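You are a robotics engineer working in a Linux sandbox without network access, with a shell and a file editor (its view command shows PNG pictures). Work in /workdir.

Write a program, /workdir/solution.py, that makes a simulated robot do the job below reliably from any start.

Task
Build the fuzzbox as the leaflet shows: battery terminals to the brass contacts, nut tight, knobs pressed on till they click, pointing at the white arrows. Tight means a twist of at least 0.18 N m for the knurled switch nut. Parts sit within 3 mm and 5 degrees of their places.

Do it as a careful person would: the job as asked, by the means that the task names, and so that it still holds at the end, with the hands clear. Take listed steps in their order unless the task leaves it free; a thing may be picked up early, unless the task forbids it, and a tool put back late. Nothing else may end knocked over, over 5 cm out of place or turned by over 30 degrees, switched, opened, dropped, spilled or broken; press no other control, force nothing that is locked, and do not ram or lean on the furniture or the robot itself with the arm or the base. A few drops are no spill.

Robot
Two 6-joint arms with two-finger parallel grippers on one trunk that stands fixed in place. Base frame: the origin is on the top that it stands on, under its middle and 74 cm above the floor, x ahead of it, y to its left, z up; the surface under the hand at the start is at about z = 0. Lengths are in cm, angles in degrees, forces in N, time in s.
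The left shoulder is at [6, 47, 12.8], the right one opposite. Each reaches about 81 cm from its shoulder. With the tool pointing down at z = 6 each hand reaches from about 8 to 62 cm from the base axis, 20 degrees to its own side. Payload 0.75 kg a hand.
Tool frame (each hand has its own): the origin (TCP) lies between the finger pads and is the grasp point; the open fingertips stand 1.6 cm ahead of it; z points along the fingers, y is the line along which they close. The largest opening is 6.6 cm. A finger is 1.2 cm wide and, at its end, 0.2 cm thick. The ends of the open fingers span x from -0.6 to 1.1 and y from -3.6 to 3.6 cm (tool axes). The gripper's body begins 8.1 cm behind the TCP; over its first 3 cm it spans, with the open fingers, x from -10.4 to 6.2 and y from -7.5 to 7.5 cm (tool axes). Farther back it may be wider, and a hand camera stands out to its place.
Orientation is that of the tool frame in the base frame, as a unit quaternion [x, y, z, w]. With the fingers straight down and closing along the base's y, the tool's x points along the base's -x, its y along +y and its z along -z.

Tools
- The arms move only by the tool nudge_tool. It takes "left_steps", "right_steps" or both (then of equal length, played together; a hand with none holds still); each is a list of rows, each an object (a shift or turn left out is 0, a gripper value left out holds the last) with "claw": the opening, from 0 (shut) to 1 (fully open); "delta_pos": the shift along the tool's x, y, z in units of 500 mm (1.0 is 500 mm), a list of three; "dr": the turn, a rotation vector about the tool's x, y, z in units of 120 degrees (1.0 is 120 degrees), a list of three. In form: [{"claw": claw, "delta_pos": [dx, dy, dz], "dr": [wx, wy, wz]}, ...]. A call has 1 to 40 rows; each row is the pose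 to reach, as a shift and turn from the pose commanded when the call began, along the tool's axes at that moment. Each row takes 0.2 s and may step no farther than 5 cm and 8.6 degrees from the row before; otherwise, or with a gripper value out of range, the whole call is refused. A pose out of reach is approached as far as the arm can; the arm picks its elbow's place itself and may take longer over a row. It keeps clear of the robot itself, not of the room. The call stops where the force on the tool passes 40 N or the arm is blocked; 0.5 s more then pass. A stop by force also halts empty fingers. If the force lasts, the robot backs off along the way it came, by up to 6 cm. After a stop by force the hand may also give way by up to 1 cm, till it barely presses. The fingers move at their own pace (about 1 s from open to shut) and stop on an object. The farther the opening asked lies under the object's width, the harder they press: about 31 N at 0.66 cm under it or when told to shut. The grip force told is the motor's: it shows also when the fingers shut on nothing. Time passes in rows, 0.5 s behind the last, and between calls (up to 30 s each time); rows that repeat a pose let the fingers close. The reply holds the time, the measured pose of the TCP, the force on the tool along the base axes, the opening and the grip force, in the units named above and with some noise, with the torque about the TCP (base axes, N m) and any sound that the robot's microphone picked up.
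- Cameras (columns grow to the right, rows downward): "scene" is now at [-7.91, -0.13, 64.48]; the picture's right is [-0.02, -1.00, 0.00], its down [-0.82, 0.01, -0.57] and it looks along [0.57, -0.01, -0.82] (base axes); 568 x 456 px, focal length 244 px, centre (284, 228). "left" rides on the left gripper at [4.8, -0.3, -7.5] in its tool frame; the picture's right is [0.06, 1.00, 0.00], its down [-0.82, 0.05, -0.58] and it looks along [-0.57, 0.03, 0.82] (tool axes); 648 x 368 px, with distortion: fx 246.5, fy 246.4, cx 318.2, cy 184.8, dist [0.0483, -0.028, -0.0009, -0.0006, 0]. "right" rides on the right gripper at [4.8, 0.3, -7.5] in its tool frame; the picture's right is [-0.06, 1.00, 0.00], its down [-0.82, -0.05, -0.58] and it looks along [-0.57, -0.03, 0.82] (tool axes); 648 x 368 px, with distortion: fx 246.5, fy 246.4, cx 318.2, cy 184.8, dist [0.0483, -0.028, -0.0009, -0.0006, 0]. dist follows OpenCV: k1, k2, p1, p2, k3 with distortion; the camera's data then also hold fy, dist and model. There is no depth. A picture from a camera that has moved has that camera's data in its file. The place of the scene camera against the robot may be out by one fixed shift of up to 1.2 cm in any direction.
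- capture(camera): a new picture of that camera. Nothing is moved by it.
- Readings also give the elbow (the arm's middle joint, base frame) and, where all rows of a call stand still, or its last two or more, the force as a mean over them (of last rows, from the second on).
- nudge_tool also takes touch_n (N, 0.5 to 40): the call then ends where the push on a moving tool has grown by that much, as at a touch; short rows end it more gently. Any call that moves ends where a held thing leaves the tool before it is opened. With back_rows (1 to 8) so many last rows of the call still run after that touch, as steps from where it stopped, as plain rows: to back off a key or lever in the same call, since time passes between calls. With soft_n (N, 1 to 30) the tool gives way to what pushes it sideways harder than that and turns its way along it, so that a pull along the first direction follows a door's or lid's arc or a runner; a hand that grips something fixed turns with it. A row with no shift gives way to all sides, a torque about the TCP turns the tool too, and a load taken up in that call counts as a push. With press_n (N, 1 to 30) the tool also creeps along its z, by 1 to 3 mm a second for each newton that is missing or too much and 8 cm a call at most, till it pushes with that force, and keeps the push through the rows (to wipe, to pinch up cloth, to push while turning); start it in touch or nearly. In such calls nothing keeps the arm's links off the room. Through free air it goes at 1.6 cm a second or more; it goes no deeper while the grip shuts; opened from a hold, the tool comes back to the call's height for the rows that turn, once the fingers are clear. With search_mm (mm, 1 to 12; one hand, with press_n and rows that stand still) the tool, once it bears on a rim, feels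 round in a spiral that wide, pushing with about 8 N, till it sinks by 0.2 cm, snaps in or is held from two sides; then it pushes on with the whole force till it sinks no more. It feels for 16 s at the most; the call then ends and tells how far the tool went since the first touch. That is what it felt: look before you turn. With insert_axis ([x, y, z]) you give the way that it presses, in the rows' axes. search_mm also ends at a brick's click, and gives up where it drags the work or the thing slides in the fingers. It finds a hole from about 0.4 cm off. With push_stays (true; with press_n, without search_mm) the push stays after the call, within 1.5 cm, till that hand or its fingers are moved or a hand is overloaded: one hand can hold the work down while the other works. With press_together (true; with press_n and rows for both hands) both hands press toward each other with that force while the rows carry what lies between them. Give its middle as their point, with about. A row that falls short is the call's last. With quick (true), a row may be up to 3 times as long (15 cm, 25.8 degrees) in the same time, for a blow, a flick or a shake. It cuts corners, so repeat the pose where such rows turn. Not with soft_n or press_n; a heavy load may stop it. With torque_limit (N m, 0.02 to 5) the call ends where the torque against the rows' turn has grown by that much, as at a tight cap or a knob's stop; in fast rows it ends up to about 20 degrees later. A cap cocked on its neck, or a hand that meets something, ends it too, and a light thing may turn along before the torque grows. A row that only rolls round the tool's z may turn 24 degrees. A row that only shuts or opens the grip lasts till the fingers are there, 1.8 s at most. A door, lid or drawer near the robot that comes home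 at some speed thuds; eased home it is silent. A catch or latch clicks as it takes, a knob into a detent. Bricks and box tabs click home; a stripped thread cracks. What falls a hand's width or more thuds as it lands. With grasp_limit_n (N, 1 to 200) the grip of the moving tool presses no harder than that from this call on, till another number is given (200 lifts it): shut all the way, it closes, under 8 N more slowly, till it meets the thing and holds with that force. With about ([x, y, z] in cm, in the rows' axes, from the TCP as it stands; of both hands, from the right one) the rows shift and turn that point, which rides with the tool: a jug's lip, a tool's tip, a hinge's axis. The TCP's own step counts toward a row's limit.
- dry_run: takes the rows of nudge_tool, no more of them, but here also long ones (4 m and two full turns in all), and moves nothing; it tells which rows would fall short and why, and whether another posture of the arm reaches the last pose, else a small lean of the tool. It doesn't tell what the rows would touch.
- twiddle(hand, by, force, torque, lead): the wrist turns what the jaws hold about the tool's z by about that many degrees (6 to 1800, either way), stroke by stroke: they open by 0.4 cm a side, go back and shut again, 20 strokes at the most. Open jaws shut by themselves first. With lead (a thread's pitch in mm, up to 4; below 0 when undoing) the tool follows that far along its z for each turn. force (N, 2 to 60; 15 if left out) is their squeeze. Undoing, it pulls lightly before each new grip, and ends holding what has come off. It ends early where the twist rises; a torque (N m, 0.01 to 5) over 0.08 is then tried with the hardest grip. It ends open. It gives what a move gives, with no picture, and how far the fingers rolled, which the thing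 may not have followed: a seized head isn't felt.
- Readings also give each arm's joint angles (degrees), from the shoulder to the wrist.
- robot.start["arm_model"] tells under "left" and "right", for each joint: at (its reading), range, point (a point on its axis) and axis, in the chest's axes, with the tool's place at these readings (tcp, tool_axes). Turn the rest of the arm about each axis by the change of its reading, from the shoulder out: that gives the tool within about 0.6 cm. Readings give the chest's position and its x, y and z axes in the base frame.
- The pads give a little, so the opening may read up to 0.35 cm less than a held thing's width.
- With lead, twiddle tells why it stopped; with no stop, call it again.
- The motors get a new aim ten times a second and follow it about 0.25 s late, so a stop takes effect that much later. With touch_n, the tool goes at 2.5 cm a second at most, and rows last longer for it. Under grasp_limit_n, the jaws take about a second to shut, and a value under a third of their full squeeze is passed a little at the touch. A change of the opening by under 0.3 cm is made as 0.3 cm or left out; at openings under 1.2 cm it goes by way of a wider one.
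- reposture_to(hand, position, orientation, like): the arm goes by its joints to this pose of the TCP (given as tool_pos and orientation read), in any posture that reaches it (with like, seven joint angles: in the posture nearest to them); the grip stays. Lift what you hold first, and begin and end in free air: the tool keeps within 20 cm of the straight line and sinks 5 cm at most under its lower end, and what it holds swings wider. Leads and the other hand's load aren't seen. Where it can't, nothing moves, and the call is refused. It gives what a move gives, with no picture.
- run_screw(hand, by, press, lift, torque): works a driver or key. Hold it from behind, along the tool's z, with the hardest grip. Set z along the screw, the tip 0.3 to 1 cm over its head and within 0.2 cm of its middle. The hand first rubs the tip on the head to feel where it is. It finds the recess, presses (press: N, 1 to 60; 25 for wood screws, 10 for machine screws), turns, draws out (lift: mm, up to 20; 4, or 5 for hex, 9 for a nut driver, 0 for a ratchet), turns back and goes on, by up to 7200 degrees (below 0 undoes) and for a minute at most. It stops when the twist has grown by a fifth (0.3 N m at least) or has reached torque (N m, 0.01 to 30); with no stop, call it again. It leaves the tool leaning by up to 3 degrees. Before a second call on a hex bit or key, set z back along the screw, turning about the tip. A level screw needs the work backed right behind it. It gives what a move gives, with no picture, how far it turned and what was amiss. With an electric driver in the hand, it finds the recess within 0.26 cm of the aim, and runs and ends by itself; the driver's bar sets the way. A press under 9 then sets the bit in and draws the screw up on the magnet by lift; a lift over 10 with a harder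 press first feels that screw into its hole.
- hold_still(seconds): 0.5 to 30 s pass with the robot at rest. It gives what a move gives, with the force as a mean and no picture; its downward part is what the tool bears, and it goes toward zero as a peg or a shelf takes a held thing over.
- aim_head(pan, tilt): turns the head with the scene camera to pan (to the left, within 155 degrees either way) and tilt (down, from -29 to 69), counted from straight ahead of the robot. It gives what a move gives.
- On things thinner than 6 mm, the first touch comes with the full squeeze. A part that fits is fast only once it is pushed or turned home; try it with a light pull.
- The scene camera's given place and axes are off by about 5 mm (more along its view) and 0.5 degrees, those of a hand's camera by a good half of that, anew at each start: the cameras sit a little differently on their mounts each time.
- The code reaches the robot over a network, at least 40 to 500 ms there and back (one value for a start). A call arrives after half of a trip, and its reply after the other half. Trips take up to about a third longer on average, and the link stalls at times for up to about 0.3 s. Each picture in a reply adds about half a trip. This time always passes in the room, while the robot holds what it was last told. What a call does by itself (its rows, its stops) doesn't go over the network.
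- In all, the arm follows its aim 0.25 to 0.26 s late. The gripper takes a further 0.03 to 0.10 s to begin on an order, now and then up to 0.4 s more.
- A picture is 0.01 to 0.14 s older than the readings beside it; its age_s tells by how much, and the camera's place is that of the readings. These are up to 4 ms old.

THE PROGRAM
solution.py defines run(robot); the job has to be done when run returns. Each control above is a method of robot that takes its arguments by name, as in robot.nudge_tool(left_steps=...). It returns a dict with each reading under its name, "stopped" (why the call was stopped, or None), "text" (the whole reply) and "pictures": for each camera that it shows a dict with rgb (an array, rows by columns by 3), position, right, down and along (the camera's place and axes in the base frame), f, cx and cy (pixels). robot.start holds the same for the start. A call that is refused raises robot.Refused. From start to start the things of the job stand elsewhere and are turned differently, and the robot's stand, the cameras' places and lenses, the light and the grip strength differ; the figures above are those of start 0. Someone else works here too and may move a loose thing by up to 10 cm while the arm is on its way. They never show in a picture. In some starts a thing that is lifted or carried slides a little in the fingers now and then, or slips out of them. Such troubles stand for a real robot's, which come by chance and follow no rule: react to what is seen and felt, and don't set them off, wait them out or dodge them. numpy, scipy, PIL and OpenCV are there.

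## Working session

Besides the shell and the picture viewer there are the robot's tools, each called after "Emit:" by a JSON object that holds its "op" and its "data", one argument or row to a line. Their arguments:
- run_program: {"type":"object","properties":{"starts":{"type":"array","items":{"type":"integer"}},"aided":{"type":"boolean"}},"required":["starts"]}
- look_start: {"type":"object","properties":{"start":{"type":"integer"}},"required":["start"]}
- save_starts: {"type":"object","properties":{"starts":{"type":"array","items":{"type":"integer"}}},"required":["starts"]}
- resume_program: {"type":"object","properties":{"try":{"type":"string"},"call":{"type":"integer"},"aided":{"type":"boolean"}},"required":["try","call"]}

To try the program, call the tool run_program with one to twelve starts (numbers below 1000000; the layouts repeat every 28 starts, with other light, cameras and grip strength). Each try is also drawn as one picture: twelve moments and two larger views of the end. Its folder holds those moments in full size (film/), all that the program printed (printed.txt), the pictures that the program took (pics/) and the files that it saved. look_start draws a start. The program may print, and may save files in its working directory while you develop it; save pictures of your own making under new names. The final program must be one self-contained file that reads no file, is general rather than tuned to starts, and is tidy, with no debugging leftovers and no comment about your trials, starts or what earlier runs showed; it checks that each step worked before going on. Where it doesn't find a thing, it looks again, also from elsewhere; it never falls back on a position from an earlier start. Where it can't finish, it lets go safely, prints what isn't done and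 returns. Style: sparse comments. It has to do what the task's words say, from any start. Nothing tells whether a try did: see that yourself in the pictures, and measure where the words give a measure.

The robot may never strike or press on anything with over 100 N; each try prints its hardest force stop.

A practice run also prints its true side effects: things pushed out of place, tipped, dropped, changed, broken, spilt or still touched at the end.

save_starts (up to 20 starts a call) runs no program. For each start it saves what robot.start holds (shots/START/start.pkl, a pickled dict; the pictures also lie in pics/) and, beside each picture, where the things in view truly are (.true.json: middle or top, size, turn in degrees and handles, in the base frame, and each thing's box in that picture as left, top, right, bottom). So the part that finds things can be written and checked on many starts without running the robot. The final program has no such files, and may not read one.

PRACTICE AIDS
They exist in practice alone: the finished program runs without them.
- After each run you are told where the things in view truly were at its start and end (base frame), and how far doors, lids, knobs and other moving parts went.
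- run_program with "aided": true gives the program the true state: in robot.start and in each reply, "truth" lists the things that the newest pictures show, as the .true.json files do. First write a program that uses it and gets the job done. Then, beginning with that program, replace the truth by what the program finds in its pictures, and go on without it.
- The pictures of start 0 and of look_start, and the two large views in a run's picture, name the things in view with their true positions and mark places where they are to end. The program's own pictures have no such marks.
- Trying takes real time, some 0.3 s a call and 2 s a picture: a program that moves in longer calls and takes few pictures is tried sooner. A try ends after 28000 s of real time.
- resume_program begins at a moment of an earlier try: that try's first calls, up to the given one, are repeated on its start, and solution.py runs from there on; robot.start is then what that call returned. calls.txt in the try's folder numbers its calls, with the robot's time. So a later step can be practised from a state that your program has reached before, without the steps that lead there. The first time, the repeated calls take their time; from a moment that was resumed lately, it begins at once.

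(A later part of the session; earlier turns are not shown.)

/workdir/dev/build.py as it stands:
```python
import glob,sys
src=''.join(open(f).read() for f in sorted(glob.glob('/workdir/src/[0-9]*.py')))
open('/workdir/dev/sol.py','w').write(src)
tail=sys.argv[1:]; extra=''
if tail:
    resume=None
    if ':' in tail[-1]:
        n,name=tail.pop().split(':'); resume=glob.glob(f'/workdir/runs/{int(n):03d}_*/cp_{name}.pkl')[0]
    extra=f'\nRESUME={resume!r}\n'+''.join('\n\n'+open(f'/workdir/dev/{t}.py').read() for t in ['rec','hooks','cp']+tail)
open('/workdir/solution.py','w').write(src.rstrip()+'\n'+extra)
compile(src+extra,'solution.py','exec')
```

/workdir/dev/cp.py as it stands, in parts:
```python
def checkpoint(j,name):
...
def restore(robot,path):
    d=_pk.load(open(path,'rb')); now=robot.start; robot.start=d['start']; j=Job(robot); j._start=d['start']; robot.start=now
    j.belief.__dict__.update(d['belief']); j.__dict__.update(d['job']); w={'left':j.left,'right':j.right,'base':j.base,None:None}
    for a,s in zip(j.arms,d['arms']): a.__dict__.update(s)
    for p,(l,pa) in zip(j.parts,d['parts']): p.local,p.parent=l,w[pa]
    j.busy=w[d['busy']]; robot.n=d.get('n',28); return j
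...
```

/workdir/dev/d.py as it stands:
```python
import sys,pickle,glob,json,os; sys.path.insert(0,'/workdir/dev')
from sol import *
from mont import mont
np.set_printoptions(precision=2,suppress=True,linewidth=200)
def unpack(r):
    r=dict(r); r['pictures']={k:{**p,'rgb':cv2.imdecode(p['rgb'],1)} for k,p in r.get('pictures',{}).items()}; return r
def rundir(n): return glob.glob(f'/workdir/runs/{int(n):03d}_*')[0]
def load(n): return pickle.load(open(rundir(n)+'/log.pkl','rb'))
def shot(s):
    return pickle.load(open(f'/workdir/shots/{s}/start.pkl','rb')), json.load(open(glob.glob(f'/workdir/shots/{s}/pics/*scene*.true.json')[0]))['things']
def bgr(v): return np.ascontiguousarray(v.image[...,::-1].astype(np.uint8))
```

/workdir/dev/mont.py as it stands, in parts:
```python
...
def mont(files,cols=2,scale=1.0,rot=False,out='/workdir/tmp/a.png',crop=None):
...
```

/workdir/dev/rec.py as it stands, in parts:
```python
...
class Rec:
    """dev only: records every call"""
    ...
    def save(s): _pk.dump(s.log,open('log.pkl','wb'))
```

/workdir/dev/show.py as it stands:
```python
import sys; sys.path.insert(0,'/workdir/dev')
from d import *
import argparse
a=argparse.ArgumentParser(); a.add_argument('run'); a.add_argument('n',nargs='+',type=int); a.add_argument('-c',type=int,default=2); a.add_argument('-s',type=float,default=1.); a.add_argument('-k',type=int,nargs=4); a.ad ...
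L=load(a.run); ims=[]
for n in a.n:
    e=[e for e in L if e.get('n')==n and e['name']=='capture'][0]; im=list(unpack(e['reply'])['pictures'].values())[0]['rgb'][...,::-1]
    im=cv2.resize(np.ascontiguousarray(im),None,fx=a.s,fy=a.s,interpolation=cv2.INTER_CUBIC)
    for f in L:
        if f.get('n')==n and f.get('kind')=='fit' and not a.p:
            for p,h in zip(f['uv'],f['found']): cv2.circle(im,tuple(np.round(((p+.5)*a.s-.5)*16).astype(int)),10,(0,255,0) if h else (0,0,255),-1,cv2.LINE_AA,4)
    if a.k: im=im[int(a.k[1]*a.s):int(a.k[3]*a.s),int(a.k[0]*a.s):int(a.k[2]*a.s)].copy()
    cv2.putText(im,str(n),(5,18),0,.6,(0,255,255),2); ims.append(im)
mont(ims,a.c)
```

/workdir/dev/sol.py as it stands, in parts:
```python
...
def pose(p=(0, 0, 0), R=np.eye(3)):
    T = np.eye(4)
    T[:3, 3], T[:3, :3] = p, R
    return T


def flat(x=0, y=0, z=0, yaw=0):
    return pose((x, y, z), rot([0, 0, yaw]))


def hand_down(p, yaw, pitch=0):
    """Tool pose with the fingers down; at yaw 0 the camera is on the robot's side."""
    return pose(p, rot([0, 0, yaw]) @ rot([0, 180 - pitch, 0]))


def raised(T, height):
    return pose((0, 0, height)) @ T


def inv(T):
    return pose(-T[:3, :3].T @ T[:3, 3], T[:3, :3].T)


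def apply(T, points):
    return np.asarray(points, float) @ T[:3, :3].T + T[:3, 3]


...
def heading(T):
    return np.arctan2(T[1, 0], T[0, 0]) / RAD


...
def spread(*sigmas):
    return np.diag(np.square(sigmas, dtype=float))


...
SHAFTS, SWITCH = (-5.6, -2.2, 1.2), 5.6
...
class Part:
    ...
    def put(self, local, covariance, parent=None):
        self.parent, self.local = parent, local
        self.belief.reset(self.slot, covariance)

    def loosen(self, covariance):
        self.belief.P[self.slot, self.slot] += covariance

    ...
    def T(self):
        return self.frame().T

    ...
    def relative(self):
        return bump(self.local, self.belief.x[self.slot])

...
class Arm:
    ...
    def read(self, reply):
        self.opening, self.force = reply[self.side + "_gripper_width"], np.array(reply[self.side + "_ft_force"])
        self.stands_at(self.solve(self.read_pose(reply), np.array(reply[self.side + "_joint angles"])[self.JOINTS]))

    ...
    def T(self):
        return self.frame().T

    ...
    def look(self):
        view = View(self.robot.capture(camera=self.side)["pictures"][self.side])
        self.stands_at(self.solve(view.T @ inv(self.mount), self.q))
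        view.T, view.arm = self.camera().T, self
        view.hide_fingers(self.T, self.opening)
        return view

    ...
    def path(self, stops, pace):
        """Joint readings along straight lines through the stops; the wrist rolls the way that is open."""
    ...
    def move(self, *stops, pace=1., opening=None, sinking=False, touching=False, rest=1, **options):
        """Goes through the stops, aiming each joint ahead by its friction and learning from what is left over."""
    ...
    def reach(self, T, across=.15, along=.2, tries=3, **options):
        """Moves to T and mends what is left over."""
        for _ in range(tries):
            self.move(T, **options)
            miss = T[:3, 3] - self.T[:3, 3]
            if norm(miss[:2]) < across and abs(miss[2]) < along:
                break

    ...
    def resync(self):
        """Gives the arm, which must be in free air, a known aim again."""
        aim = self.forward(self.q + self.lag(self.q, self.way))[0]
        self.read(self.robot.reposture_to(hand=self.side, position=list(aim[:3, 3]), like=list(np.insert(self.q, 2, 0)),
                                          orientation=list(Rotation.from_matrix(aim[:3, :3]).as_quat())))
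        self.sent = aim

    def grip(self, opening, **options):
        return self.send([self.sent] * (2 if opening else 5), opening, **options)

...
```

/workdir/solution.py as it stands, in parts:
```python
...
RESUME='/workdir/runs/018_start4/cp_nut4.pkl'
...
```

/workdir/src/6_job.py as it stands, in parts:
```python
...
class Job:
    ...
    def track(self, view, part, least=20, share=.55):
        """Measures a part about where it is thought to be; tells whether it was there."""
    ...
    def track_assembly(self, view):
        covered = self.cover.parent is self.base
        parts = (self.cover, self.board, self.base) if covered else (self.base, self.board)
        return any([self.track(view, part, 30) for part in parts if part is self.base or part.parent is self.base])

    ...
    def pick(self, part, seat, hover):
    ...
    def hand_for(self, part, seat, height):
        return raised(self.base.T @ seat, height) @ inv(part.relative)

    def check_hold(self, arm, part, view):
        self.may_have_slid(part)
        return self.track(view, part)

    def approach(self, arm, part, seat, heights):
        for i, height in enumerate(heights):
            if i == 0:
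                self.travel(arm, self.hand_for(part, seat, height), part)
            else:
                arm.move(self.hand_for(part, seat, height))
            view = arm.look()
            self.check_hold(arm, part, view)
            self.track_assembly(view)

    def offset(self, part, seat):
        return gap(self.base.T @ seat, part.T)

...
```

```bash
cd /workdir && grep -v ' left cover ok\| left nut ' runs/019_start4/printed.txt | sed 's/left_//g; s/joint angles.*0.0,//; s/gripper_//g; s/clock: [0-9.]* |//' | cut -c1-400
```

```text
roll 150 lag [-0.08 -0.92  0.23  0.3   0.03 -0.54]  tool_pos: [27.02, -2.59, 7.01] | ft_force: [2.4, -6.9, 5.1] | wrist_torque: [0.22, -0.06, 0.03] | width: 2.7 | force: 24.0 |  60.7, -0.9, 78.0, 2.5]
   switch at [26.32 -1.86  1.36] yaw -90.8 nut [0.07 0.05 0.05] axis in hand [0.1  0.   1.26]
   switch at [26.32 -1.88  1.36] yaw -90.9 nut [0.07 0.03 0.08] axis in hand [ 0.11 -0.01  1.28]
[166] t=283.2 left to [26.4  -2.1   8.11] yaw -67 err [0.08 0.03 0.08] [-0.2  -0.05  0.06] f [-3.3  9.3 -1.8] w 4.0 
[168] t=285.4 left to [26.4  -2.1   7.11] yaw -67 err [-0.06  0.1  -0.3 ] [ 0.58  0.54 -0.11] f [ 1.4 -2.6 16. ] w 4.0 
[169] t=286.5 left to [26.4  -2.1   7.11] yaw -67 err [-0.09  0.08 -0.28] [ 0.98  0.29 -0.02] f [-3.3  8.5  3.2] w 3.98 
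[170] t=287.7 left to [26.4  -2.1   7.11] yaw -67 err [-0.08  0.08 -0.28] [ 1.04  0.39 -0.02] f [-3.2  9.6  2. ] w 3.98 
width 2.7 limit 0.15
roll 100 lag [-0. -0.  0.  0. -0.  0.]  tool_pos: [26.76, -2.65, 6.66] | ft_force: [0.0, 1.4, -0.4] | wrist_torque: [-0.11, -0.06, -0.1] | width: 2.7 | force: 24.4 |  59.3, -0.8, 79.5, -90.2] | stopped in row 39 (left hand): the torque grew by the amount asked; the commanded pose is now the measured one
[-0.07, -0.07, -0.01, 0.0]
   switch at [26.05 -1.97  1.36] yaw -91.5 nut [0.05 0.04 0.04] axis in hand [ 0.12 -0.05  0.9 ]
   switch at [26.07 -2.    1.36] yaw -91.5 nut [0.02 0.03 0.07] axis in hand [0.09 0.01 0.93]
[181] t=314.4 left to [26.15 -2.23  8.11] yaw -68 err [-0.03 -0.12  0.52] [-0.75 -0.44  0.51] f [ 3.7 -8.9  0.1] w 4.0 
[183] t=316.5 left to [26.15 -2.23  7.11] yaw -68 err [-0.31  0.05 -0.27] [ 0.24  0.27 -0.39] f [ 1.2 -2.6 10.6] w 3.98 
[184] t=317.7 left to [26.15 -2.23  7.11] yaw -68 err [-0.28  0.06 -0.26] [ 0.24  0.27 -0.23] f [-4.3  8.7  1.3] w 4.0 
[185] t=318.9 left to [26.15 -2.23  7.11] yaw -68 err [-0.22  0.03 -0.24] [ 0.24  0.27 -0.23] f [-4.8  8.7  0.9] w 4.0 
width 2.68 limit 0.15
roll 100 lag [ 0.  0. -0. -0.  0.  0.]  tool_pos: [26.53, -2.88, 6.63] | ft_force: [-0.3, -2.3, -2.3] | wrist_torque: [0.07, -0.07, -0.1] | width: 2.68 | force: 24.0 |  -0.7, 78.4, -51.0] | stopped in row 23 (left hand): the torque grew by the amount asked; the commanded pose is now the measured one
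[-0.07, -0.05, -0.01, -0.03]
   switch at [25.88 -2.13  1.36] yaw -92.5 nut [-0.01  0.   -0.  ] axis in hand [0.21 0.04 0.91]
   switch at [25.88 -2.15  1.36] yaw -92.4 nut [-0.03 -0.01  0.01] axis in hand [0.24 0.1  0.92]
[196] t=339.4 left to [25.96 -2.37  8.11] yaw -68 err [ 0.28 -0.16  0.79] [-0.64 -0.49  0.65] f [ 1.2 -4.5 -1.8] w 3.98 
[198] t=341.6 left to [25.96 -2.37  7.11] yaw -68 err [-0.15 -0.08 -0.25] [ 0.14  0.07 -0.14] f [ 2.7 -2.9 11.3] w 3.98 
[199] t=342.7 left to [25.96 -2.37  7.11] yaw -68 err [-0.13 -0.09 -0.23] [ 0.41  0.3  -0.4 ] f [-3.2  8.5  0.4] w 3.99 
[200] t=343.9 left to [25.96 -2.37  7.11] yaw -68 err [ 0.07 -0.03 -0.24] [ 0.88  0.41 -0.16] f [-3.2  9.4 -0.7] w 3.99 
width 2.62 limit 0.2
roll 100 lag [-0.  0. -0.  0.  0. -0.]  tool_pos: [26.75, -3.06, 6.61] | ft_force: [-0.5, 2.6, 1.2] | wrist_torque: [-0.11, 0.03, -0.07] | width: 2.61 | force: 23.7 |  58.1, -1.1, 79.7, 1.5] | stopped in row 3 (left hand): the torque grew by the amount asked; the commanded pose is now the measured one
[-0.01, 0.0, 0.0, -0.01]
   switch at [25.99 -2.1   1.36] yaw -92.5 nut [-0.03 -0.01  0.01] axis in hand [0.35 0.01 0.89]
   switch at [25.99 -2.11  1.36] yaw -92.5 nut [-0.03 -0.02 -0.  ] axis in hand [ 0.35 -0.17  0.9 ]
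[211] t=356.9 left to [26.07 -2.34  8.11] yaw -68 err [ 0.08 -0.1   0.32] [-0.72 -0.05  0.11] f [ 3.1 -6.8 -0.6] w 4.0 
[213] t=359.1 left to [26.07 -2.34  7.11] yaw -68 err [-0.03  0.1  -0.24] [ 0.2  -0.12  0.15] f [ 1.  -1.3  2.1] w 4.0 
[214] t=360.3 left to [26.07 -2.34  7.11] yaw -68 err [ 0.04  0.08 -0.25] [0.44 0.27 0.04] f [-1.5  4.   0.1] w 4.0 
[215] t=361.4 left to [26.07 -2.34  7.11] yaw -68 err [ 0.05  0.05 -0.26] [0.82 0.44 0.03] f [-3.4 10.  -0.5] w 3.99 
width 2.59 limit 0.25
roll 100 lag [ 0.54 -1.15 -0.47  0.57 -0.15 -1.66]  tool_pos: [27.38, -2.61, 6.63] | ft_force: [0.8, 4.4, -0.4] | wrist_torque: [-0.07, -0.08, 0.31] | width: 2.59 | force: 24.0 |  58.7, -1.4, 79.6, -96.1]
[0.27, 0.21, 0.19, 0.16]
  [223] left cover BAD n=8/176 share=0.05 surprise=3.0 step=[ 0.02  0.32 -0.02  0.07 -0.03  3.94]
   switch at [25.99 -2.11  1.36] yaw -92.5 nut [-0.03 -0.02 -0.  ] axis in hand [-0.6  -0.03  0.89]
  [225] left cover BAD n=4/108 share=0.04 surprise=2.9 step=[-0.27  0.75 -0.05  0.03  0.07  2.25]
   switch at [25.99 -2.11  1.36] yaw -92.5 nut [-0.03 -0.02 -0.  ] axis in hand [-0.01 -0.2   0.92]
[226] t=391.0 left to [26.07 -2.34  8.11] yaw -68 err [ 0.35  0.26 -0.61] [ 0.55  0.06 -0.04] f [ 5.  -7.5 -1. ] w 4.02 
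[228] t=393.2 left to [26.07 -2.34  7.11] yaw -68 err [ 0.35  0.24 -0.15] [ 0.27 -0.17  0.14] f [ 3.4 -2.8  2.9] w 4.06 
[229] t=394.3 left to [26.07 -2.34  7.11] yaw -68 err [ 0.35  0.25 -0.04] [ 0.5  -0.05  0.39] f [-0.9 10.3 -2.2] w 4.06 
[230] t=395.5 left to [26.07 -2.34  7.11] yaw -68 err [ 0.34  0.24 -0.03] [ 0.5  -0.05  0.39] f [1.5 5.6 1.6] w 4.08 
width 2.5 limit 0.3
roll 100 lag [-0.  0. -0. -0.  0. -0.]  tool_pos: [27.34, -2.65, 6.75] | ft_force: [0.7, -0.1, -0.3] | wrist_torque: [0.01, 0.04, -0.15] | width: 2.5 | force: 23.7 |  59.5, -1.3, 78.7, -4.8] | stopped in row 4 (left hand): the torque grew by the amount asked; the commanded pose is now the measured one
[-0.08, -0.08, -0.11, -0.07]
  [238] left cover BAD n=38/102 share=0.37 surprise=10.5 step=[ 0.79 -1.12 -0.09 -0.18 -0.22 25.63]
   switch at [26.55 -1.86  1.36] yaw -90.4 nut [-0.03 -0.01  0.12] axis in hand [ 0.18 -0.02  0.99]
  [240] left cover BAD n=11/109 share=0.10 surprise=4.7 step=[ 0.36 -0.74  0.12  0.05 -0.32 10.69]
   switch at [26.56 -1.84  1.36] yaw -90.5 nut [-0.02 -0.01  0.16] axis in hand [ 0.19 -0.01  0.97]
[241] t=409.4 left to [26.64 -2.07  8.11] yaw -67 err [-0.02 -0.26  0.76] [-1.14 -0.33  0.59] f [-0.1 -0.6 -3. ] w 4.0 
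[243] t=411.6 left to [26.64 -2.07  7.11] yaw -67 err [-0.07 -0.12  0.09] [ 0.01  0.25 -0.15] f [ 1.5 -1.2  2.4] w 4.0 
[244] t=412.7 left to [26.64 -2.07  7.11] yaw -67 err [-0.12 -0.03 -0.23] [ 0.16  0.28 -0.14] f [ 1.2 -2.7  1.6] w 4.0 
[245] t=413.9 left to [26.64 -2.07  7.11] yaw -67 err [-0.05  0.04 -0.1 ] [ 0.5   0.19 -0.14] f [-3.6  8.8 -1.9] w 4.0 
width 2.53 limit 0.4
roll 100 lag [ 0.  0. -0.  0.  0. -0.]  tool_pos: [27.69, -2.56, 6.84] | ft_force: [-0.1, -1.0, 4.5] | wrist_torque: [-0.14, 0.02, -0.35] | width: 2.4 | force: 23.9 |  59.2, -1.6, 78.8, -78.4] | stopped in row 35 (left hand): the torque grew by the amount asked; the commanded pose is now the measured one
[-0.25, -0.19, -0.16, -0.11]
  [253] left cover BAD n=29/102 share=0.28 surprise=5.4 step=[ 1.13  0.6   0.13  0.2  -0.29 -5.12]
   switch at [26.37 -2.28  1.36] yaw -91.2 nut [-0.02 -0.02  0.23] axis in hand [-0.67  0.03  1.  ]
  [255] left cover BAD n=42/109 share=0.39 surprise=3.8 step=[ 0.66  0.67  0.06  0.11 -0.04 -4.01]
   switch at [26.35 -2.36  1.36] yaw -91.7 nut [-0.02 -0.02  0.18] axis in hand [-0.75  0.05  1.03]
[256] t=439.6 left to [26.43 -2.59  8.11] yaw -68 err [-0.34 -0.36  0.86] [-0.76 -0.04  0.64] f [ 0.9 -0.9  0.6] w 4.0 
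[258] t=441.8 left to [26.43 -2.59  7.11] yaw -68 err [-0.23 -0.17  0.  ] [-0.02 -0.12 -0.14] f [ 1.4 -2.3  2.2] w 4.0 
[259] t=443.0 left to [26.43 -2.59  7.11] yaw -68 err [-0.1   0.07 -0.26] [ 0.34  0.06 -0.23] f [-2.9  6.4 -0.5] w 4.0 
[260] t=444.1 left to [26.43 -2.59  7.11] yaw -68 err [-0.07  0.07 -0.23] [ 0.4   0.15 -0.14] f [-3.8  8.5 -1.8] w 4.0 
width 2.64 limit 0.5
roll 100 lag [ 0.59 -1.35 -0.19  0.58 -0.13 -1.5 ]  tool_pos: [27.6, -2.99, 6.7] | ft_force: [2.9, 1.3, 0.1] | wrist_torque: [0.11, 0.0, 0.25] | width: 2.66 | force: 23.7 |  57.7, -1.6, 79.4, -96.4]
[0.25, 0.28, 0.27, 0.26]
  [268] left cover BAD n=16/189 share=0.08 surprise=4.0 step=[ 0.88 -0.09  0.11  0.07 -0.3  -1.68]
   switch at [26.86 -2.37  1.36] yaw -90.0 nut [-0.02 -0.02  0.17] axis in hand [0.04 0.01 0.93]
```

```bash
cd /workdir && ls runs/013_start4/film runs/019_start4/film; python3 - <<'E'
import cv2,glob,sys
sys.path.insert(0,'dev')
from mont import mont
fs=sorted(glob.glob('runs/013_start4/film/*'))
ims=[]
for i in (0,1,3,5,7,9):
    im=cv2.imread(fs[i]); print(fs[i],im.shape)
    ims.append(cv2.resize(im[20:260,100:460],None,fx=1.7,fy=1.7,interpolation=cv2.INTER_CUBIC))
mont([cv2.convertScaleAbs(i,alpha=1.6) for i in ims],3)
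E
```

```text
runs/013_start4/film:
00_0s.png
01_7s.png
02_25s.png
03_38s.png
04_50s.png
05_63s.png
06_80s.png
07_95s.png
08_106s.png
09_122s.png
10_141s.png
11_156s.png

runs/019_start4/film:
00_183s.png
01_207s.png
02_219s.png
03_247s.png
04_260s.png
05_289s.png
06_305s.png
07_339s.png
08_358s.png
09_401s.png
10_428s.png
11_466s.png
runs/013_start4/film/00_0s.png (400, 640, 3)
runs/013_start4/film/01_7s.png (400, 640, 3)
runs/013_start4/film/03_38s.png (400, 640, 3)
runs/013_start4/film/05_63s.png (400, 640, 3)
runs/013_start4/film/07_95s.png (400, 640, 3)
runs/013_start4/film/09_122s.png (400, 640, 3)
```

View /workdir/tmp/a.png

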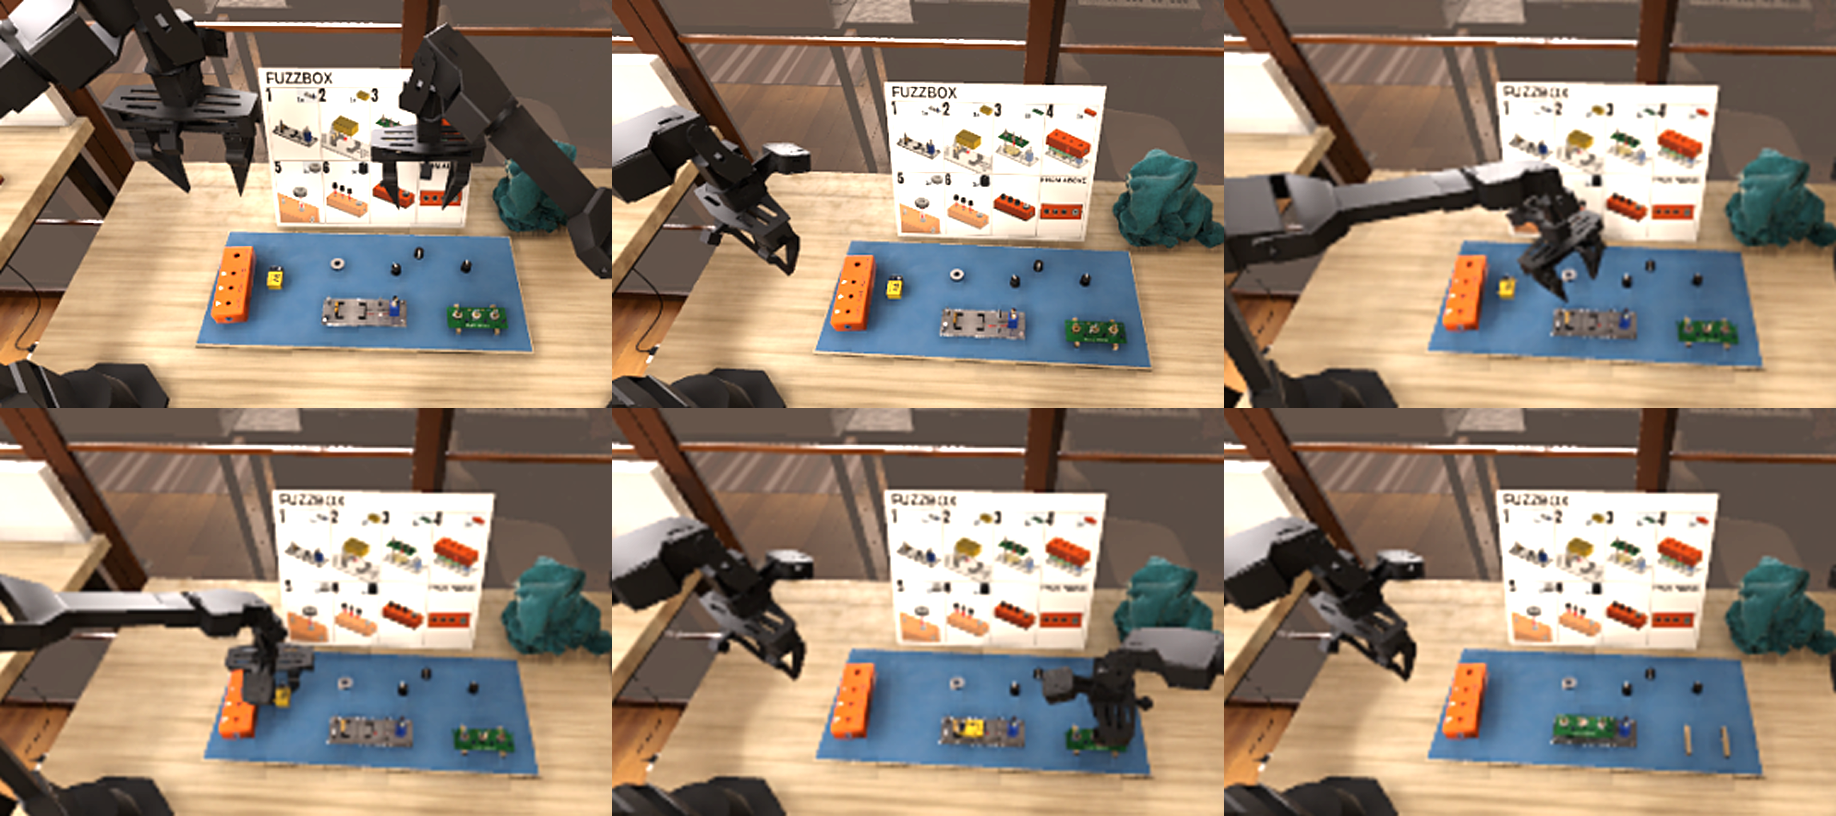

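```bash
cd /workdir
cat > dev/x7.py <<'E'
def run(robot):
    robot=Rec(robot)
    try:
        j=restore(robot,RESUME); arm=j.left
        arm.move(raised(arm.T,3),opening=4.); arm.grip(6.6,grasp_limit_n=200); j.base.loosen(spread(.2,.2,0,0,0,1.5)); j.track(arm.look(),j.cover)
        part=j.knobs[0]; seat=flat(SHAFTS[2],0,3.8)
        arm=j.pick(part,j.base.T@seat,3.)
        print('held',part.relative[:3,3],part.relative[:3,2])
        j.approach(arm,part,seat,(3.,1.8))
        checkpoint(j,'k0')
        for h in (1.4,1.1,.8,.5,.3,.1,-.1,-.3):
            r=arm.move(j.hand_for(part,seat,h),touching=True,rest=2); print('   offset',j.offset(part,seat),[l for l in r['text'].split('\n') if 'sound' in l or 'hear' in l or 'click' in l])
            if arm.force[2]>9: break
        v=arm.look(); j.check_hold(arm,part,v); j.track_assembly(v); print('   seen offset',j.offset(part,seat))
        checkpoint(j,'k1')
        local=inv(j.base.T)@part.T; arm.grip(3.2); part.put(local,spread(.1,.1,.3,2,2,5),j.base)
        v=arm.look(); j.track_assembly(v); j.track(v,part); print('   seen offset',j.offset(part,seat))
        checkpoint(j,'k2')
    except Exception:
        import traceback; print(traceback.format_exc())
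    finally: robot.save()
E
sed -i 's/                arm.move(self.hand_for(part, seat, height))/                arm.move(self.hand_for(part, seat, height), sinking=True)/' src/6_job.py
python3 dev/build.py x7 18:nut4
```

```text
(no output)
```

Emit:
{"op": "resume_program", "data": {
  "try": "018_start4",
  "call": 160
}}

```text
start 4: the program ran to its end; ended at 321 s after 30 calls; force stops 0; side effects: none; picture: runs/020_start4/film.png
truly, at the start (base frame, cm): yellow pedal battery middle [35.0, 22.1, 2.0], turned -177.0 degrees; fuzz circuit board middle [26.5, -17.0, 3.6], turned -90.0 degrees; orange pedal cover middle [32.7, 29.5, 2.8], turned 4.0 degrees; knurled switch nut middle [38.5, 10.0, 1.7], turned -90.0 degrees; black pedal knob middle [37.5, -2.0, 2.0], turned -65.0 degrees; black pedal knob middle [41.9, -6.8, 2.0], turned 86.0 degrees; black pedal knob middle [38.6, -16.3, 2.0], turned -95.0 degrees; pedal base middle [27.5, 4.0, 4.1], turned -90.0 degrees; pedal parts board middle [34.0, 4.0, 1.1], turned -90.0 degrees; fuzzbox leaflet middle [60.0, 3.7, 13.3], turned -89.0 degrees; teal t-shirt middle [59.2, -34.8, 4.4], its own corners (two of the hem, then the upper outer ends) [[49.8, -35.6, 0.3], [60.2, -32.9, 0.2], [51.1, -47.6, 1.2], [52.3, -28.8, 0.1]], the middle of its top edge [70.2, -38.0, 0.5], 12% lying open
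truly, at the end (base frame, cm): fuzz circuit board middle [27.5, 5.8, 5.0], turned -90.0 degrees; orange pedal cover middle [27.5, 3.8, 3.4], turned -90.0 degrees; knurled switch nut middle [27.5, -1.8, 5.8], turned 171.0 degrees; black pedal knob middle [37.5, -2.0, 2.0], turned -65.0 degrees; black pedal knob middle [27.5, 2.7, 6.2], turned -93.0 degrees; black pedal knob middle [38.6, -16.3, 2.0], turned -95.0 degrees; pedal base middle [27.5, 3.8, 4.1], turned -90.0 degrees; pedal parts board middle [34.0, 4.0, 1.1], turned -90.0 degrees; fuzzbox leaflet middle [60.0, 3.7, 13.3], turned -89.0 degrees
=0.52 surprise=4.5 step=[ 0.16  0.05 -0.17 -0.11 -0.1  -0.11]
  [179] right base BAD n=0/0 share=0.00 surprise=0.0 step=[ 0.05  0.05 -0.01 -0.02  0.01  0.05]
CHECKPOINT k0 call 179
[180] t=308.8 right to [26.2   2.9   8.91] yaw 106 err [-0.02  0.01 -0.11] [-0.36  0.17 -0.12] f [1.2 2.3 2.1] w 1.84 
   offset [ 0.   -0.03  1.29 -0.17 -0.37 -0.12] []
[181] t=310.1 right to [26.2   2.9   8.61] yaw 106 err [ 0.13 -0.03  0.05] [-0.33  0.01 -0.14] f [-0.2 -1.7  1.4] w 1.84 
   offset [ 0.04  0.13  1.15 -0.01 -0.34 -0.14] []
[182] t=311.5 right to [26.2   2.9   8.31] yaw 106 err [ 0.04  0.03 -0.16] [-0.16 -0.14 -0.04] f [2.  1.1 1.6] w 1.84 
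   offset [-0.02  0.05  0.64  0.14 -0.16 -0.04] []
[183] t=312.9 right to [26.2   2.9   8.01] yaw 106 err [ 0.03 -0.01 -0.2 ] [-0.15 -0.14  0.08] f [0.6 2.  1.7] w 1.84 
   offset [ 0.02  0.04  0.3   0.14 -0.15  0.09] []
[184] t=314.3 right to [26.2   2.9   7.81] yaw 106 err [ 0.07 -0.04 -0.02] [-0.1   0.11 -0.07] f [-0.8 -0.4  1. ] w 1.84 
   offset [ 0.04  0.07  0.28 -0.11 -0.1  -0.07] []
[185] t=315.7 right to [26.2   2.9   7.61] yaw 106 err [ 0.06  0.02 -0.04] [ 0.07 -0.03 -0.1 ] f [1.3 1.7 3.7] w 1.83 
   offset [-0.02  0.06  0.06  0.03  0.07 -0.1 ] []
[186] t=317.0 right to [26.2   2.9   7.41] yaw 106 err [0.05 0.04 0.14] [ 0.01 -0.12  0.06] f [ 0.  -0.5  7.6] w 1.81 
   offset [-0.04  0.06  0.04  0.12  0.01  0.06] []
[187] t=318.4 right to [26.2   2.9   7.21] yaw 106 err [0.06 0.03 0.33] [ 0.03 -0.28  0.05] f [1.9 1.1 9.8] w 1.81 
   offset [-0.03  0.07  0.03  0.28  0.03  0.05] []
  [188] right knob ok  n=38/42 share=0.90 surprise=1.3 step=[ 0.09  0.03  0.06  0.7  -2.34 -2.44]
  [188] right cover ok  n=127/129 share=0.98 surprise=0.8 step=[-0.    0.02 -0.05  0.02 -0.03 -0.01]
  [188] right circuit board BAD n=10/35 share=0.29 surprise=3.1 step=[ 0.09  0.04 -0.13 -0.06 -0.12 -0.12]
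  [188] right base BAD n=0/0 share=0.00 surprise=0.0 step=[ 0.05  0.14 -0.04 -0.09  0.    0.15]
   seen offset [ 0.04  0.01  0.12  0.98 -2.23 -2.4 ]
CHECKPOINT k1 call 188
  [190] right cover ok  n=138/138 share=1.00 surprise=0.9 step=[-0.03 -0.02  0.01  0.03  0.01  0.02]
  [190] right circuit board BAD n=13/40 share=0.33 surprise=3.0 step=[ 0.09  0.04 -0.11 -0.04 -0.06 -0.26]
  [190] right base BAD n=0/0 share=0.00 surprise=0.0 step=[ 0.1   0.12 -0.04 -0.04  0.    0.11]
  [190] right knob ok  n=54/64 share=0.84 surprise=1.3 step=[ 0.12 -0.    0.13 -0.13 -0.82 -0.12]
   seen offset [ 0.14 -0.    0.25  0.82 -3.03 -2.52]
CHECKPOINT k2 call 190
```

```bash
cd /workdir && grep -v 'circuit\| base BAD' runs/020_start4/printed.txt | cut -c1-200
```

```text
[161] t=275.2 left to [26.29 -1.81 10.32] yaw 82 err [0.14 0.   0.08] [ 0.02 -0.18 -0.06] f [ 2.  -3.9 -1.7] w 4.04 
  [163] left cover ok  n=212/268 share=0.79 surprise=0.6 step=[ 0.06 -0.01 -0.01  0.   -0.1  -0.09]
[164] t=281.2 left to [27. 35. 20.] yaw -30 err [-0.11  0.03 -0.  ] [-0.59 -0.02  0.08] f [ 3.8 -3.4  1.7] w 6.6 
[165] t=284.7 right to [40.27 -7.2   9.85] yaw 25 err [ 0.06 -0.13  0.03] [0.2  0.25 0.18] f [-3.5 -6.4 -1.6] w 6.6 
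  [166] right knob ok  n=52/56 share=0.93 surprise=2.2 step=[-0.05  0.15  0.27 -0.24  0.08  5.11]
[167] t=290.0 right to [40.6  -7.19  5.85] yaw -80 err [0.11 0.15 0.19] [ 0.15  0.16 -0.18] f [-5.1 -5.5  0.8] w 3.3 
  [168] right knob ok  n=56/59 share=0.95 surprise=2.5 step=[ 0.12 -0.14  0.23  0.28 -0.36  1.45]
[169] t=291.6 right to [40.72 -7.16  4.47] yaw -79 err [0.14 0.02 0.03] [0.14 0.02 0.07] f [0.8 0.  1.9] w 3.3 
[170] t=292.8 right to [40.72 -7.16  3.37] yaw -79 err [0.07 0.06 0.04] [ 0.15 -0.03  0.07] f [0.9 0.7 0.9] w 3.3 
  [171] right knob ok  n=52/62 share=0.84 surprise=1.9 step=[ 0.01 -0.03 -0.08  0.02 -0.32  0.79]
gripped 1.86
[173] t=296.6 right to [40.69 -7.17  5.38] yaw -79 err [0.   0.04 0.  ] [-0.09 -0.02  0.15] f [ 0.7 -0.3 -2.8] w 1.86 
  [174] right knob ok  n=42/42 share=1.00 surprise=1.1 step=[-0.01  0.01  0.03  0.69 -1.55 -1.94]
held [ 0.36 -0.01  2.31] [-0.03  0.   -1.  ]
[176] t=305.0 right to [26.21  3.   10.42] yaw 106 err [0.06 0.13 0.12] [-0.17 -0.41  0.06] f [1.4 1.6 1.7] w 1.84 
  [177] right knob ok  n=36/36 share=1.00 surprise=0.6 step=[-0.05 -0.   -0.06  0.2   0.11 -0.03]
  [177] right cover ok  n=143/144 share=0.99 surprise=0.7 step=[ 0.04 -0.01  0.03 -0.01  0.03  0.14]
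[178] t=306.8 right to [26.2   2.93  9.27] yaw 106 err [ 0.01 -0.09 -0.26] [-0.52 -0.28  0.29] f [1.5 2.5 1.6] w 1.84 
  [179] right knob ok  n=34/34 share=1.00 surprise=0.4 step=[-0.01  0.   -0.04  0.28 -0.38 -0.35]
  [179] right cover ok  n=137/139 share=0.99 surprise=0.7 step=[ 0.    0.02 -0.   -0.02  0.07 -0.01]
CHECKPOINT k0 call 179
[180] t=308.8 right to [26.2   2.9   8.91] yaw 106 err [-0.02  0.01 -0.11] [-0.36  0.17 -0.12] f [1.2 2.3 2.1] w 1.84 
   offset [ 0.   -0.03  1.29 -0.17 -0.37 -0.12] []
[181] t=310.1 right to [26.2   2.9   8.61] yaw 106 err [ 0.13 -0.03  0.05] [-0.33  0.01 -0.14] f [-0.2 -1.7  1.4] w 1.84 
   offset [ 0.04  0.13  1.15 -0.01 -0.34 -0.14] []
[182] t=311.5 right to [26.2   2.9   8.31] yaw 106 err [ 0.04  0.03 -0.16] [-0.16 -0.14 -0.04] f [2.  1.1 1.6] w 1.84 
   offset [-0.02  0.05  0.64  0.14 -0.16 -0.04] []
[183] t=312.9 right to [26.2   2.9   8.01] yaw 106 err [ 0.03 -0.01 -0.2 ] [-0.15 -0.14  0.08] f [0.6 2.  1.7] w 1.84 
   offset [ 0.02  0.04  0.3   0.14 -0.15  0.09] []
[184] t=314.3 right to [26.2   2.9   7.81] yaw 106 err [ 0.07 -0.04 -0.02] [-0.1   0.11 -0.07] f [-0.8 -0.4  1. ] w 1.84 
   offset [ 0.04  0.07  0.28 -0.11 -0.1  -0.07] []
[185] t=315.7 right to [26.2   2.9   7.61] yaw 106 err [ 0.06  0.02 -0.04] [ 0.07 -0.03 -0.1 ] f [1.3 1.7 3.7] w 1.83 
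   offset [-0.02  0.06  0.06  0.03  0.07 -0.1 ] []
[186] t=317.0 right to [26.2   2.9   7.41] yaw 106 err [0.05 0.04 0.14] [ 0.01 -0.12  0.06] f [ 0.  -0.5  7.6] w 1.81 
   offset [-0.04  0.06  0.04  0.12  0.01  0.06] []
[187] t=318.4 right to [26.2   2.9   7.21] yaw 106 err [0.06 0.03 0.33] [ 0.03 -0.28  0.05] f [1.9 1.1 9.8] w 1.81 
   offset [-0.03  0.07  0.03  0.28  0.03  0.05] []
  [188] right knob ok  n=38/42 share=0.90 surprise=1.3 step=[ 0.09  0.03  0.06  0.7  -2.34 -2.44]
  [188] right cover ok  n=127/129 share=0.98 surprise=0.8 step=[-0.    0.02 -0.05  0.02 -0.03 -0.01]
   seen offset [ 0.04  0.01  0.12  0.98 -2.23 -2.4 ]
CHECKPOINT k1 call 188
  [190] right cover ok  n=138/138 share=1.00 surprise=0.9 step=[-0.03 -0.02  0.01  0.03  0.01  0.02]
  [190] right knob ok  n=54/64 share=0.84 surprise=1.3 step=[ 0.12 -0.    0.13 -0.13 -0.82 -0.12]
   seen offset [ 0.14 -0.    0.25  0.82 -3.03 -2.52]
CHECKPOINT k2 call 190
```

```bash
cd /workdir && python3 dev/show.py 20 166 168 171 174 179 188 190 -s 3 -k 260 70 390 220 -c 7; python3 - <<'E'
import sys; sys.path.insert(0,'/workdir/dev')
from d import *
for e in load(20):
    if e['name']=='nudge_tool' and e['n']>=184: print(e['n'],[ (k,v) for k,v in e['reply'].items() if not k.startswith(('left','right','chest','head','text','pict'))], e['reply']['text'].split('\n')[-1])
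E
```

```text
184 [('stopped', None), ('clock', 314.3)] head pan, tilt: [2.9, 57.0]
185 [('stopped', None), ('clock', 315.7)] head pan, tilt: [2.9, 57.0]
186 [('stopped', None), ('clock', 317.0)] head pan, tilt: [2.9, 57.0]
187 [('stopped', None), ('clock', 318.4)] head pan, tilt: [2.9, 57.0]
189 [('stopped', None), ('clock', 320.4)] head pan, tilt: [2.9, 57.0]
```

View /workdir/tmp/a.png

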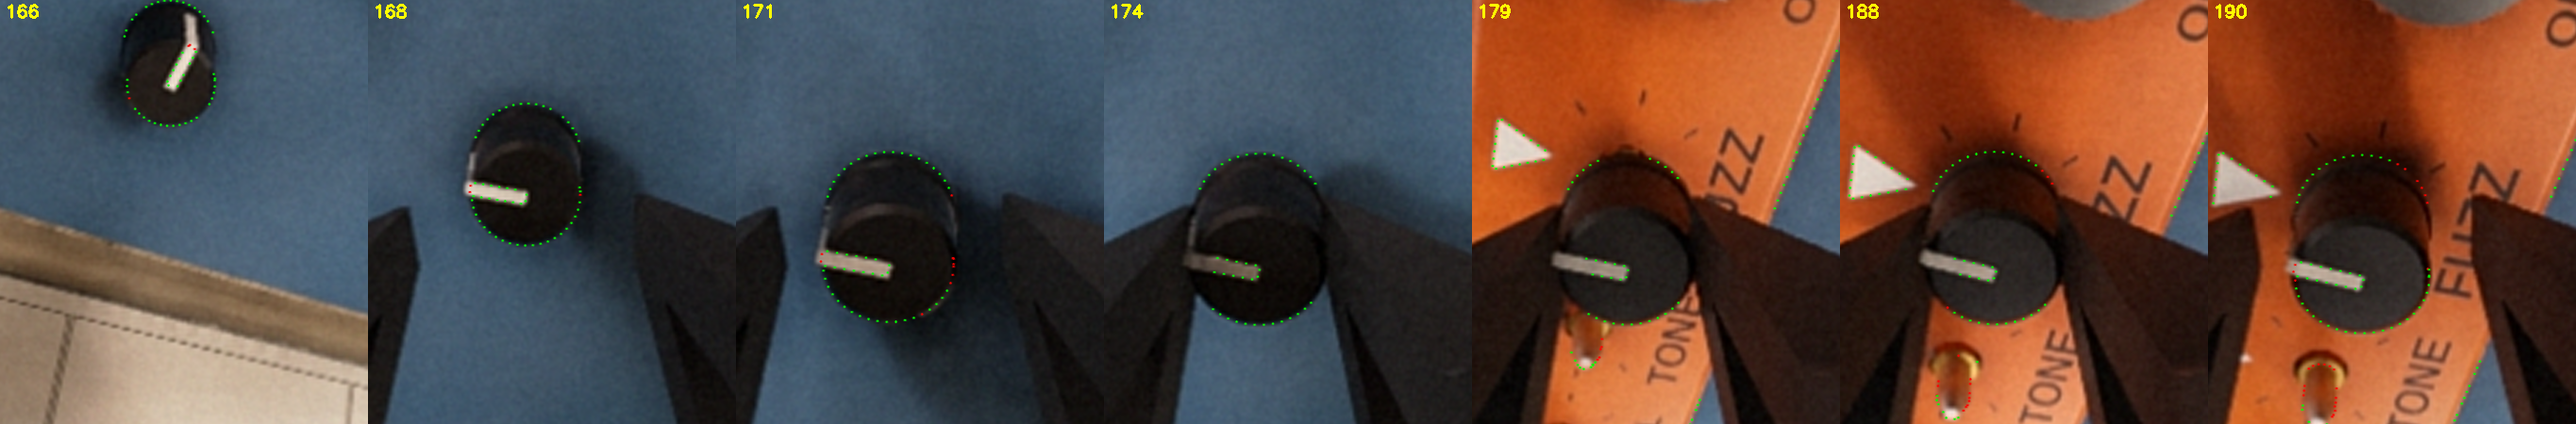

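```bash
cd /workdir && cat > dev/x8.py <<'E'
def short(r): return ' | '.join(l for l in r['text'].split('\n') if not l.startswith(('left','chest','head','right_elbow','right_ori','right joints')))
def run(robot):
    robot=Rec(robot)
    try:
        j=restore(robot,RESUME); arm=j.right
        part=j.knobs[0]; seat=flat(SHAFTS[2],0,3.8)
        for h in (-.5,-.7,-.9,-1.1,-1.3,-1.6):
            r=arm.move(j.hand_for(part,seat,h),touching=True,rest=2); print('   offset',j.offset(part,seat),short(r),[k for k in r if not k.startswith(('left','right'))])
            if arm.force[2]>33: break
        v=arm.look(); j.check_hold(arm,part,v); j.track_assembly(v); print('   seen offset',j.offset(part,seat))
        arm.move(j.hand_for(part,seat,0),touching=True)
        local=inv(j.base.T)@part.T; arm.grip(3.2); part.put(local,spread(.1,.1,.3,2,2,5),j.base)
        v=arm.look(); j.track_assembly(v); j.track(v,part); print('   seen offset',j.offset(part,seat))
        H=arm.T; arm.move(raised(H,2.5)); arm.grip(0)
        top=apply(j.base.T@seat,(0,0,1.7)); H=hand_down(top,heading(H)-180)@pose((-.37,0,-1.7))
        arm.reach(raised(H,.6),sinking=True); arm.look()
        checkpoint(j,'k3')
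        for h in (0,-.4,-.8,-1.1,-1.4,-1.7,-2.):
            r=arm.move(raised(H,h),touching=True,rest=2); print(short(r))
            if arm.force[2]>30: break
        arm.look()
        arm.move(raised(H,2),touching=True); arm.move(raised(H,2)); arm.grip(6.6); v=arm.look(); j.track_assembly(v); part.loosen(spread(.02,.02,.2,1,1,3)); j.track(v,part); print('   seen offset',j.offset(part,seat))
    except Exception:
        import traceback; print(traceback.format_exc())
    finally: robot.save()
E
python3 dev/build.py x8 20:k1
```

```text
(no output)
```

Emit:
{"op": "resume_program", "data": {
  "try": "020_start4",
  "call": 188
}}

```text
start 4: the program ran to its end; ended at 351 s after 26 calls; force stops 0; side effects: none; picture: runs/021_start4/film.png
truly, at the start (base frame, cm): yellow pedal battery middle [35.0, 22.1, 2.0], turned -177.0 degrees; fuzz circuit board middle [26.5, -17.0, 3.6], turned -90.0 degrees; orange pedal cover middle [32.7, 29.5, 2.8], turned 4.0 degrees; knurled switch nut middle [38.5, 10.0, 1.7], turned -90.0 degrees; black pedal knob middle [37.5, -2.0, 2.0], turned -65.0 degrees; black pedal knob middle [41.9, -6.8, 2.0], turned 86.0 degrees; black pedal knob middle [38.6, -16.3, 2.0], turned -95.0 degrees; pedal base middle [27.5, 4.0, 4.1], turned -90.0 degrees; pedal parts board middle [34.0, 4.0, 1.1], turned -90.0 degrees; fuzzbox leaflet middle [60.0, 3.7, 13.3], turned -89.0 degrees; teal t-shirt middle [59.2, -34.8, 4.4], its own corners (two of the hem, then the upper outer ends) [[49.8, -35.6, 0.3], [60.2, -32.9, 0.2], [51.1, -47.6, 1.2], [52.3, -28.8, 0.1]], the middle of its top edge [70.2, -38.0, 0.5], 12% lying open
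truly, at the end (base frame, cm): fuzz circuit board middle [27.6, 5.8, 5.0], turned -90.0 degrees; orange pedal cover middle [27.5, 3.9, 3.4], turned -90.0 degrees; knurled switch nut middle [27.5, -1.7, 5.8], turned 171.0 degrees; black pedal knob middle [37.5, -2.0, 2.0], turned -65.0 degrees; black pedal knob middle [27.5, 2.7, 6.1], turned -92.0 degrees; black pedal knob middle [38.6, -16.3, 2.0], turned -95.0 degrees; pedal base middle [27.6, 3.9, 4.1], turned -90.0 degrees; pedal parts board middle [34.0, 4.0, 1.1], turned -90.0 degrees; fuzzbox leaflet middle [60.0, 3.7, 13.3], turned -89.0 degrees
.34, 17.23] | right_wrist_torque: [-0.4, 0.05, -0.03] | right_gripper_width: 0.0 | right_gripper_force: 18.2 | right_joint angles: [68.8, 41.5, 0.0, 54.4, -3.2, 81.3, -42.9]
[206] t=341.7 right to [26.13  3.03  7.39] yaw 110 err [ 0.08 -0.01  1.21] [ 0.68 -0.55  0.  ] f [-0.1  0.4 19.3] w 0.0 
clock: 341.7 | right_tool_pos: [26.95, 4.06, 8.32] | right_ft_force: [-0.1, 0.4, 19.3] | right_mean force: [0.28, -0.43, 18.86] | right_wrist_torque: [-0.43, 0.09, -0.05] | right_gripper_width: 0.0 | right_gripper_force: 18.3 | right_joint angles: [68.8, 41.2, 0.0, 54.9, -3.2, 80.8, -42.8]
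[207] t=343.1 right to [26.13  3.03  7.09] yaw 110 err [ 0.09 -0.01  1.51] [ 0.68 -0.55  0.  ] f [-0.3 -2.5 21. ] w 0.0 
clock: 343.1 | right_tool_pos: [26.96, 4.06, 8.32] | right_ft_force: [-0.3, -2.5, 21.0] | right_mean force: [-1.08, -2.19, 19.88] | right_wrist_torque: [-0.45, 0.12, -0.09] | right_gripper_width: 0.0 | right_gripper_force: 18.0 | right_joint angles: [68.8, 41.2, 0.0, 54.9, -3.2, 80.7, -42.8]
[208] t=344.5 right to [26.13  3.03  6.79] yaw 110 err [ 0.09 -0.    1.8 ] [ 1.03 -0.66 -0.18] f [-0.9 -3.3 22.1] w 0.0 
clock: 344.5 | right_tool_pos: [26.96, 4.07, 8.32] | right_ft_force: [-0.9, -3.3, 22.1] | right_mean force: [-1.04, -2.82, 21.86] | right_wrist_torque: [-0.47, 0.09, -0.04] | right_gripper_width: 0.0 | right_gripper_force: 18.6 | right_joint angles: [68.8, 40.9, 0.0, 55.4, -3.2, 80.2, -42.8]
[209] t=346.0 right to [26.13  3.03  6.49] yaw 110 err [ 0.1  -0.    2.11] [ 1.12 -0.73 -0.19] f [-1.3 -4.5 23.7] w 0.0 
clock: 346.0 | right_tool_pos: [26.97, 4.07, 8.33] | right_ft_force: [-1.3, -4.5, 23.7] | right_mean force: [-1.68, -4.4, 23.83] | right_wrist_torque: [-0.53, 0.12, -0.09] | right_gripper_width: 0.0 | right_gripper_force: 18.2 | right_joint angles: [68.8, 40.8, 0.0, 55.7, -3.2, 79.9, -42.7]
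[211] t=347.5 right to [26.13  3.03 10.49] yaw 110 err [0.12 0.08 0.26] [-0.13 -0.1   0.02] f [-3.6 -8.6 -1.8] w 0.0 
[212] t=348.7 right to [26.13  3.03 10.49] yaw 110 err [0.05 0.19 0.16] [ 0.03 -0.07  0.01] f [ 3.8  8.5 -0.2] w 0.0 
  [214] right cover ok  n=241/245 share=0.98 surprise=0.8 step=[-0.04  0.04  0.04  0.11  0.08  0.08]
  [214] right circuit board BAD n=21/36 share=0.58 surprise=4.1 step=[ 0.11  0.11 -0.1  -0.07 -0.1  -0.37]
  [214] right base BAD n=0/0 share=0.00 surprise=0.0 step=[0. 0. 0. 0. 0. 0.]
  [214] right knob ok  n=53/61 share=0.87 surprise=2.2 step=[-0.04  0.03  0.12  0.24  2.29 -0.21]
   seen offset [ 0.13  0.05  0.25  1.11 -1.03 -1.3 ]
```

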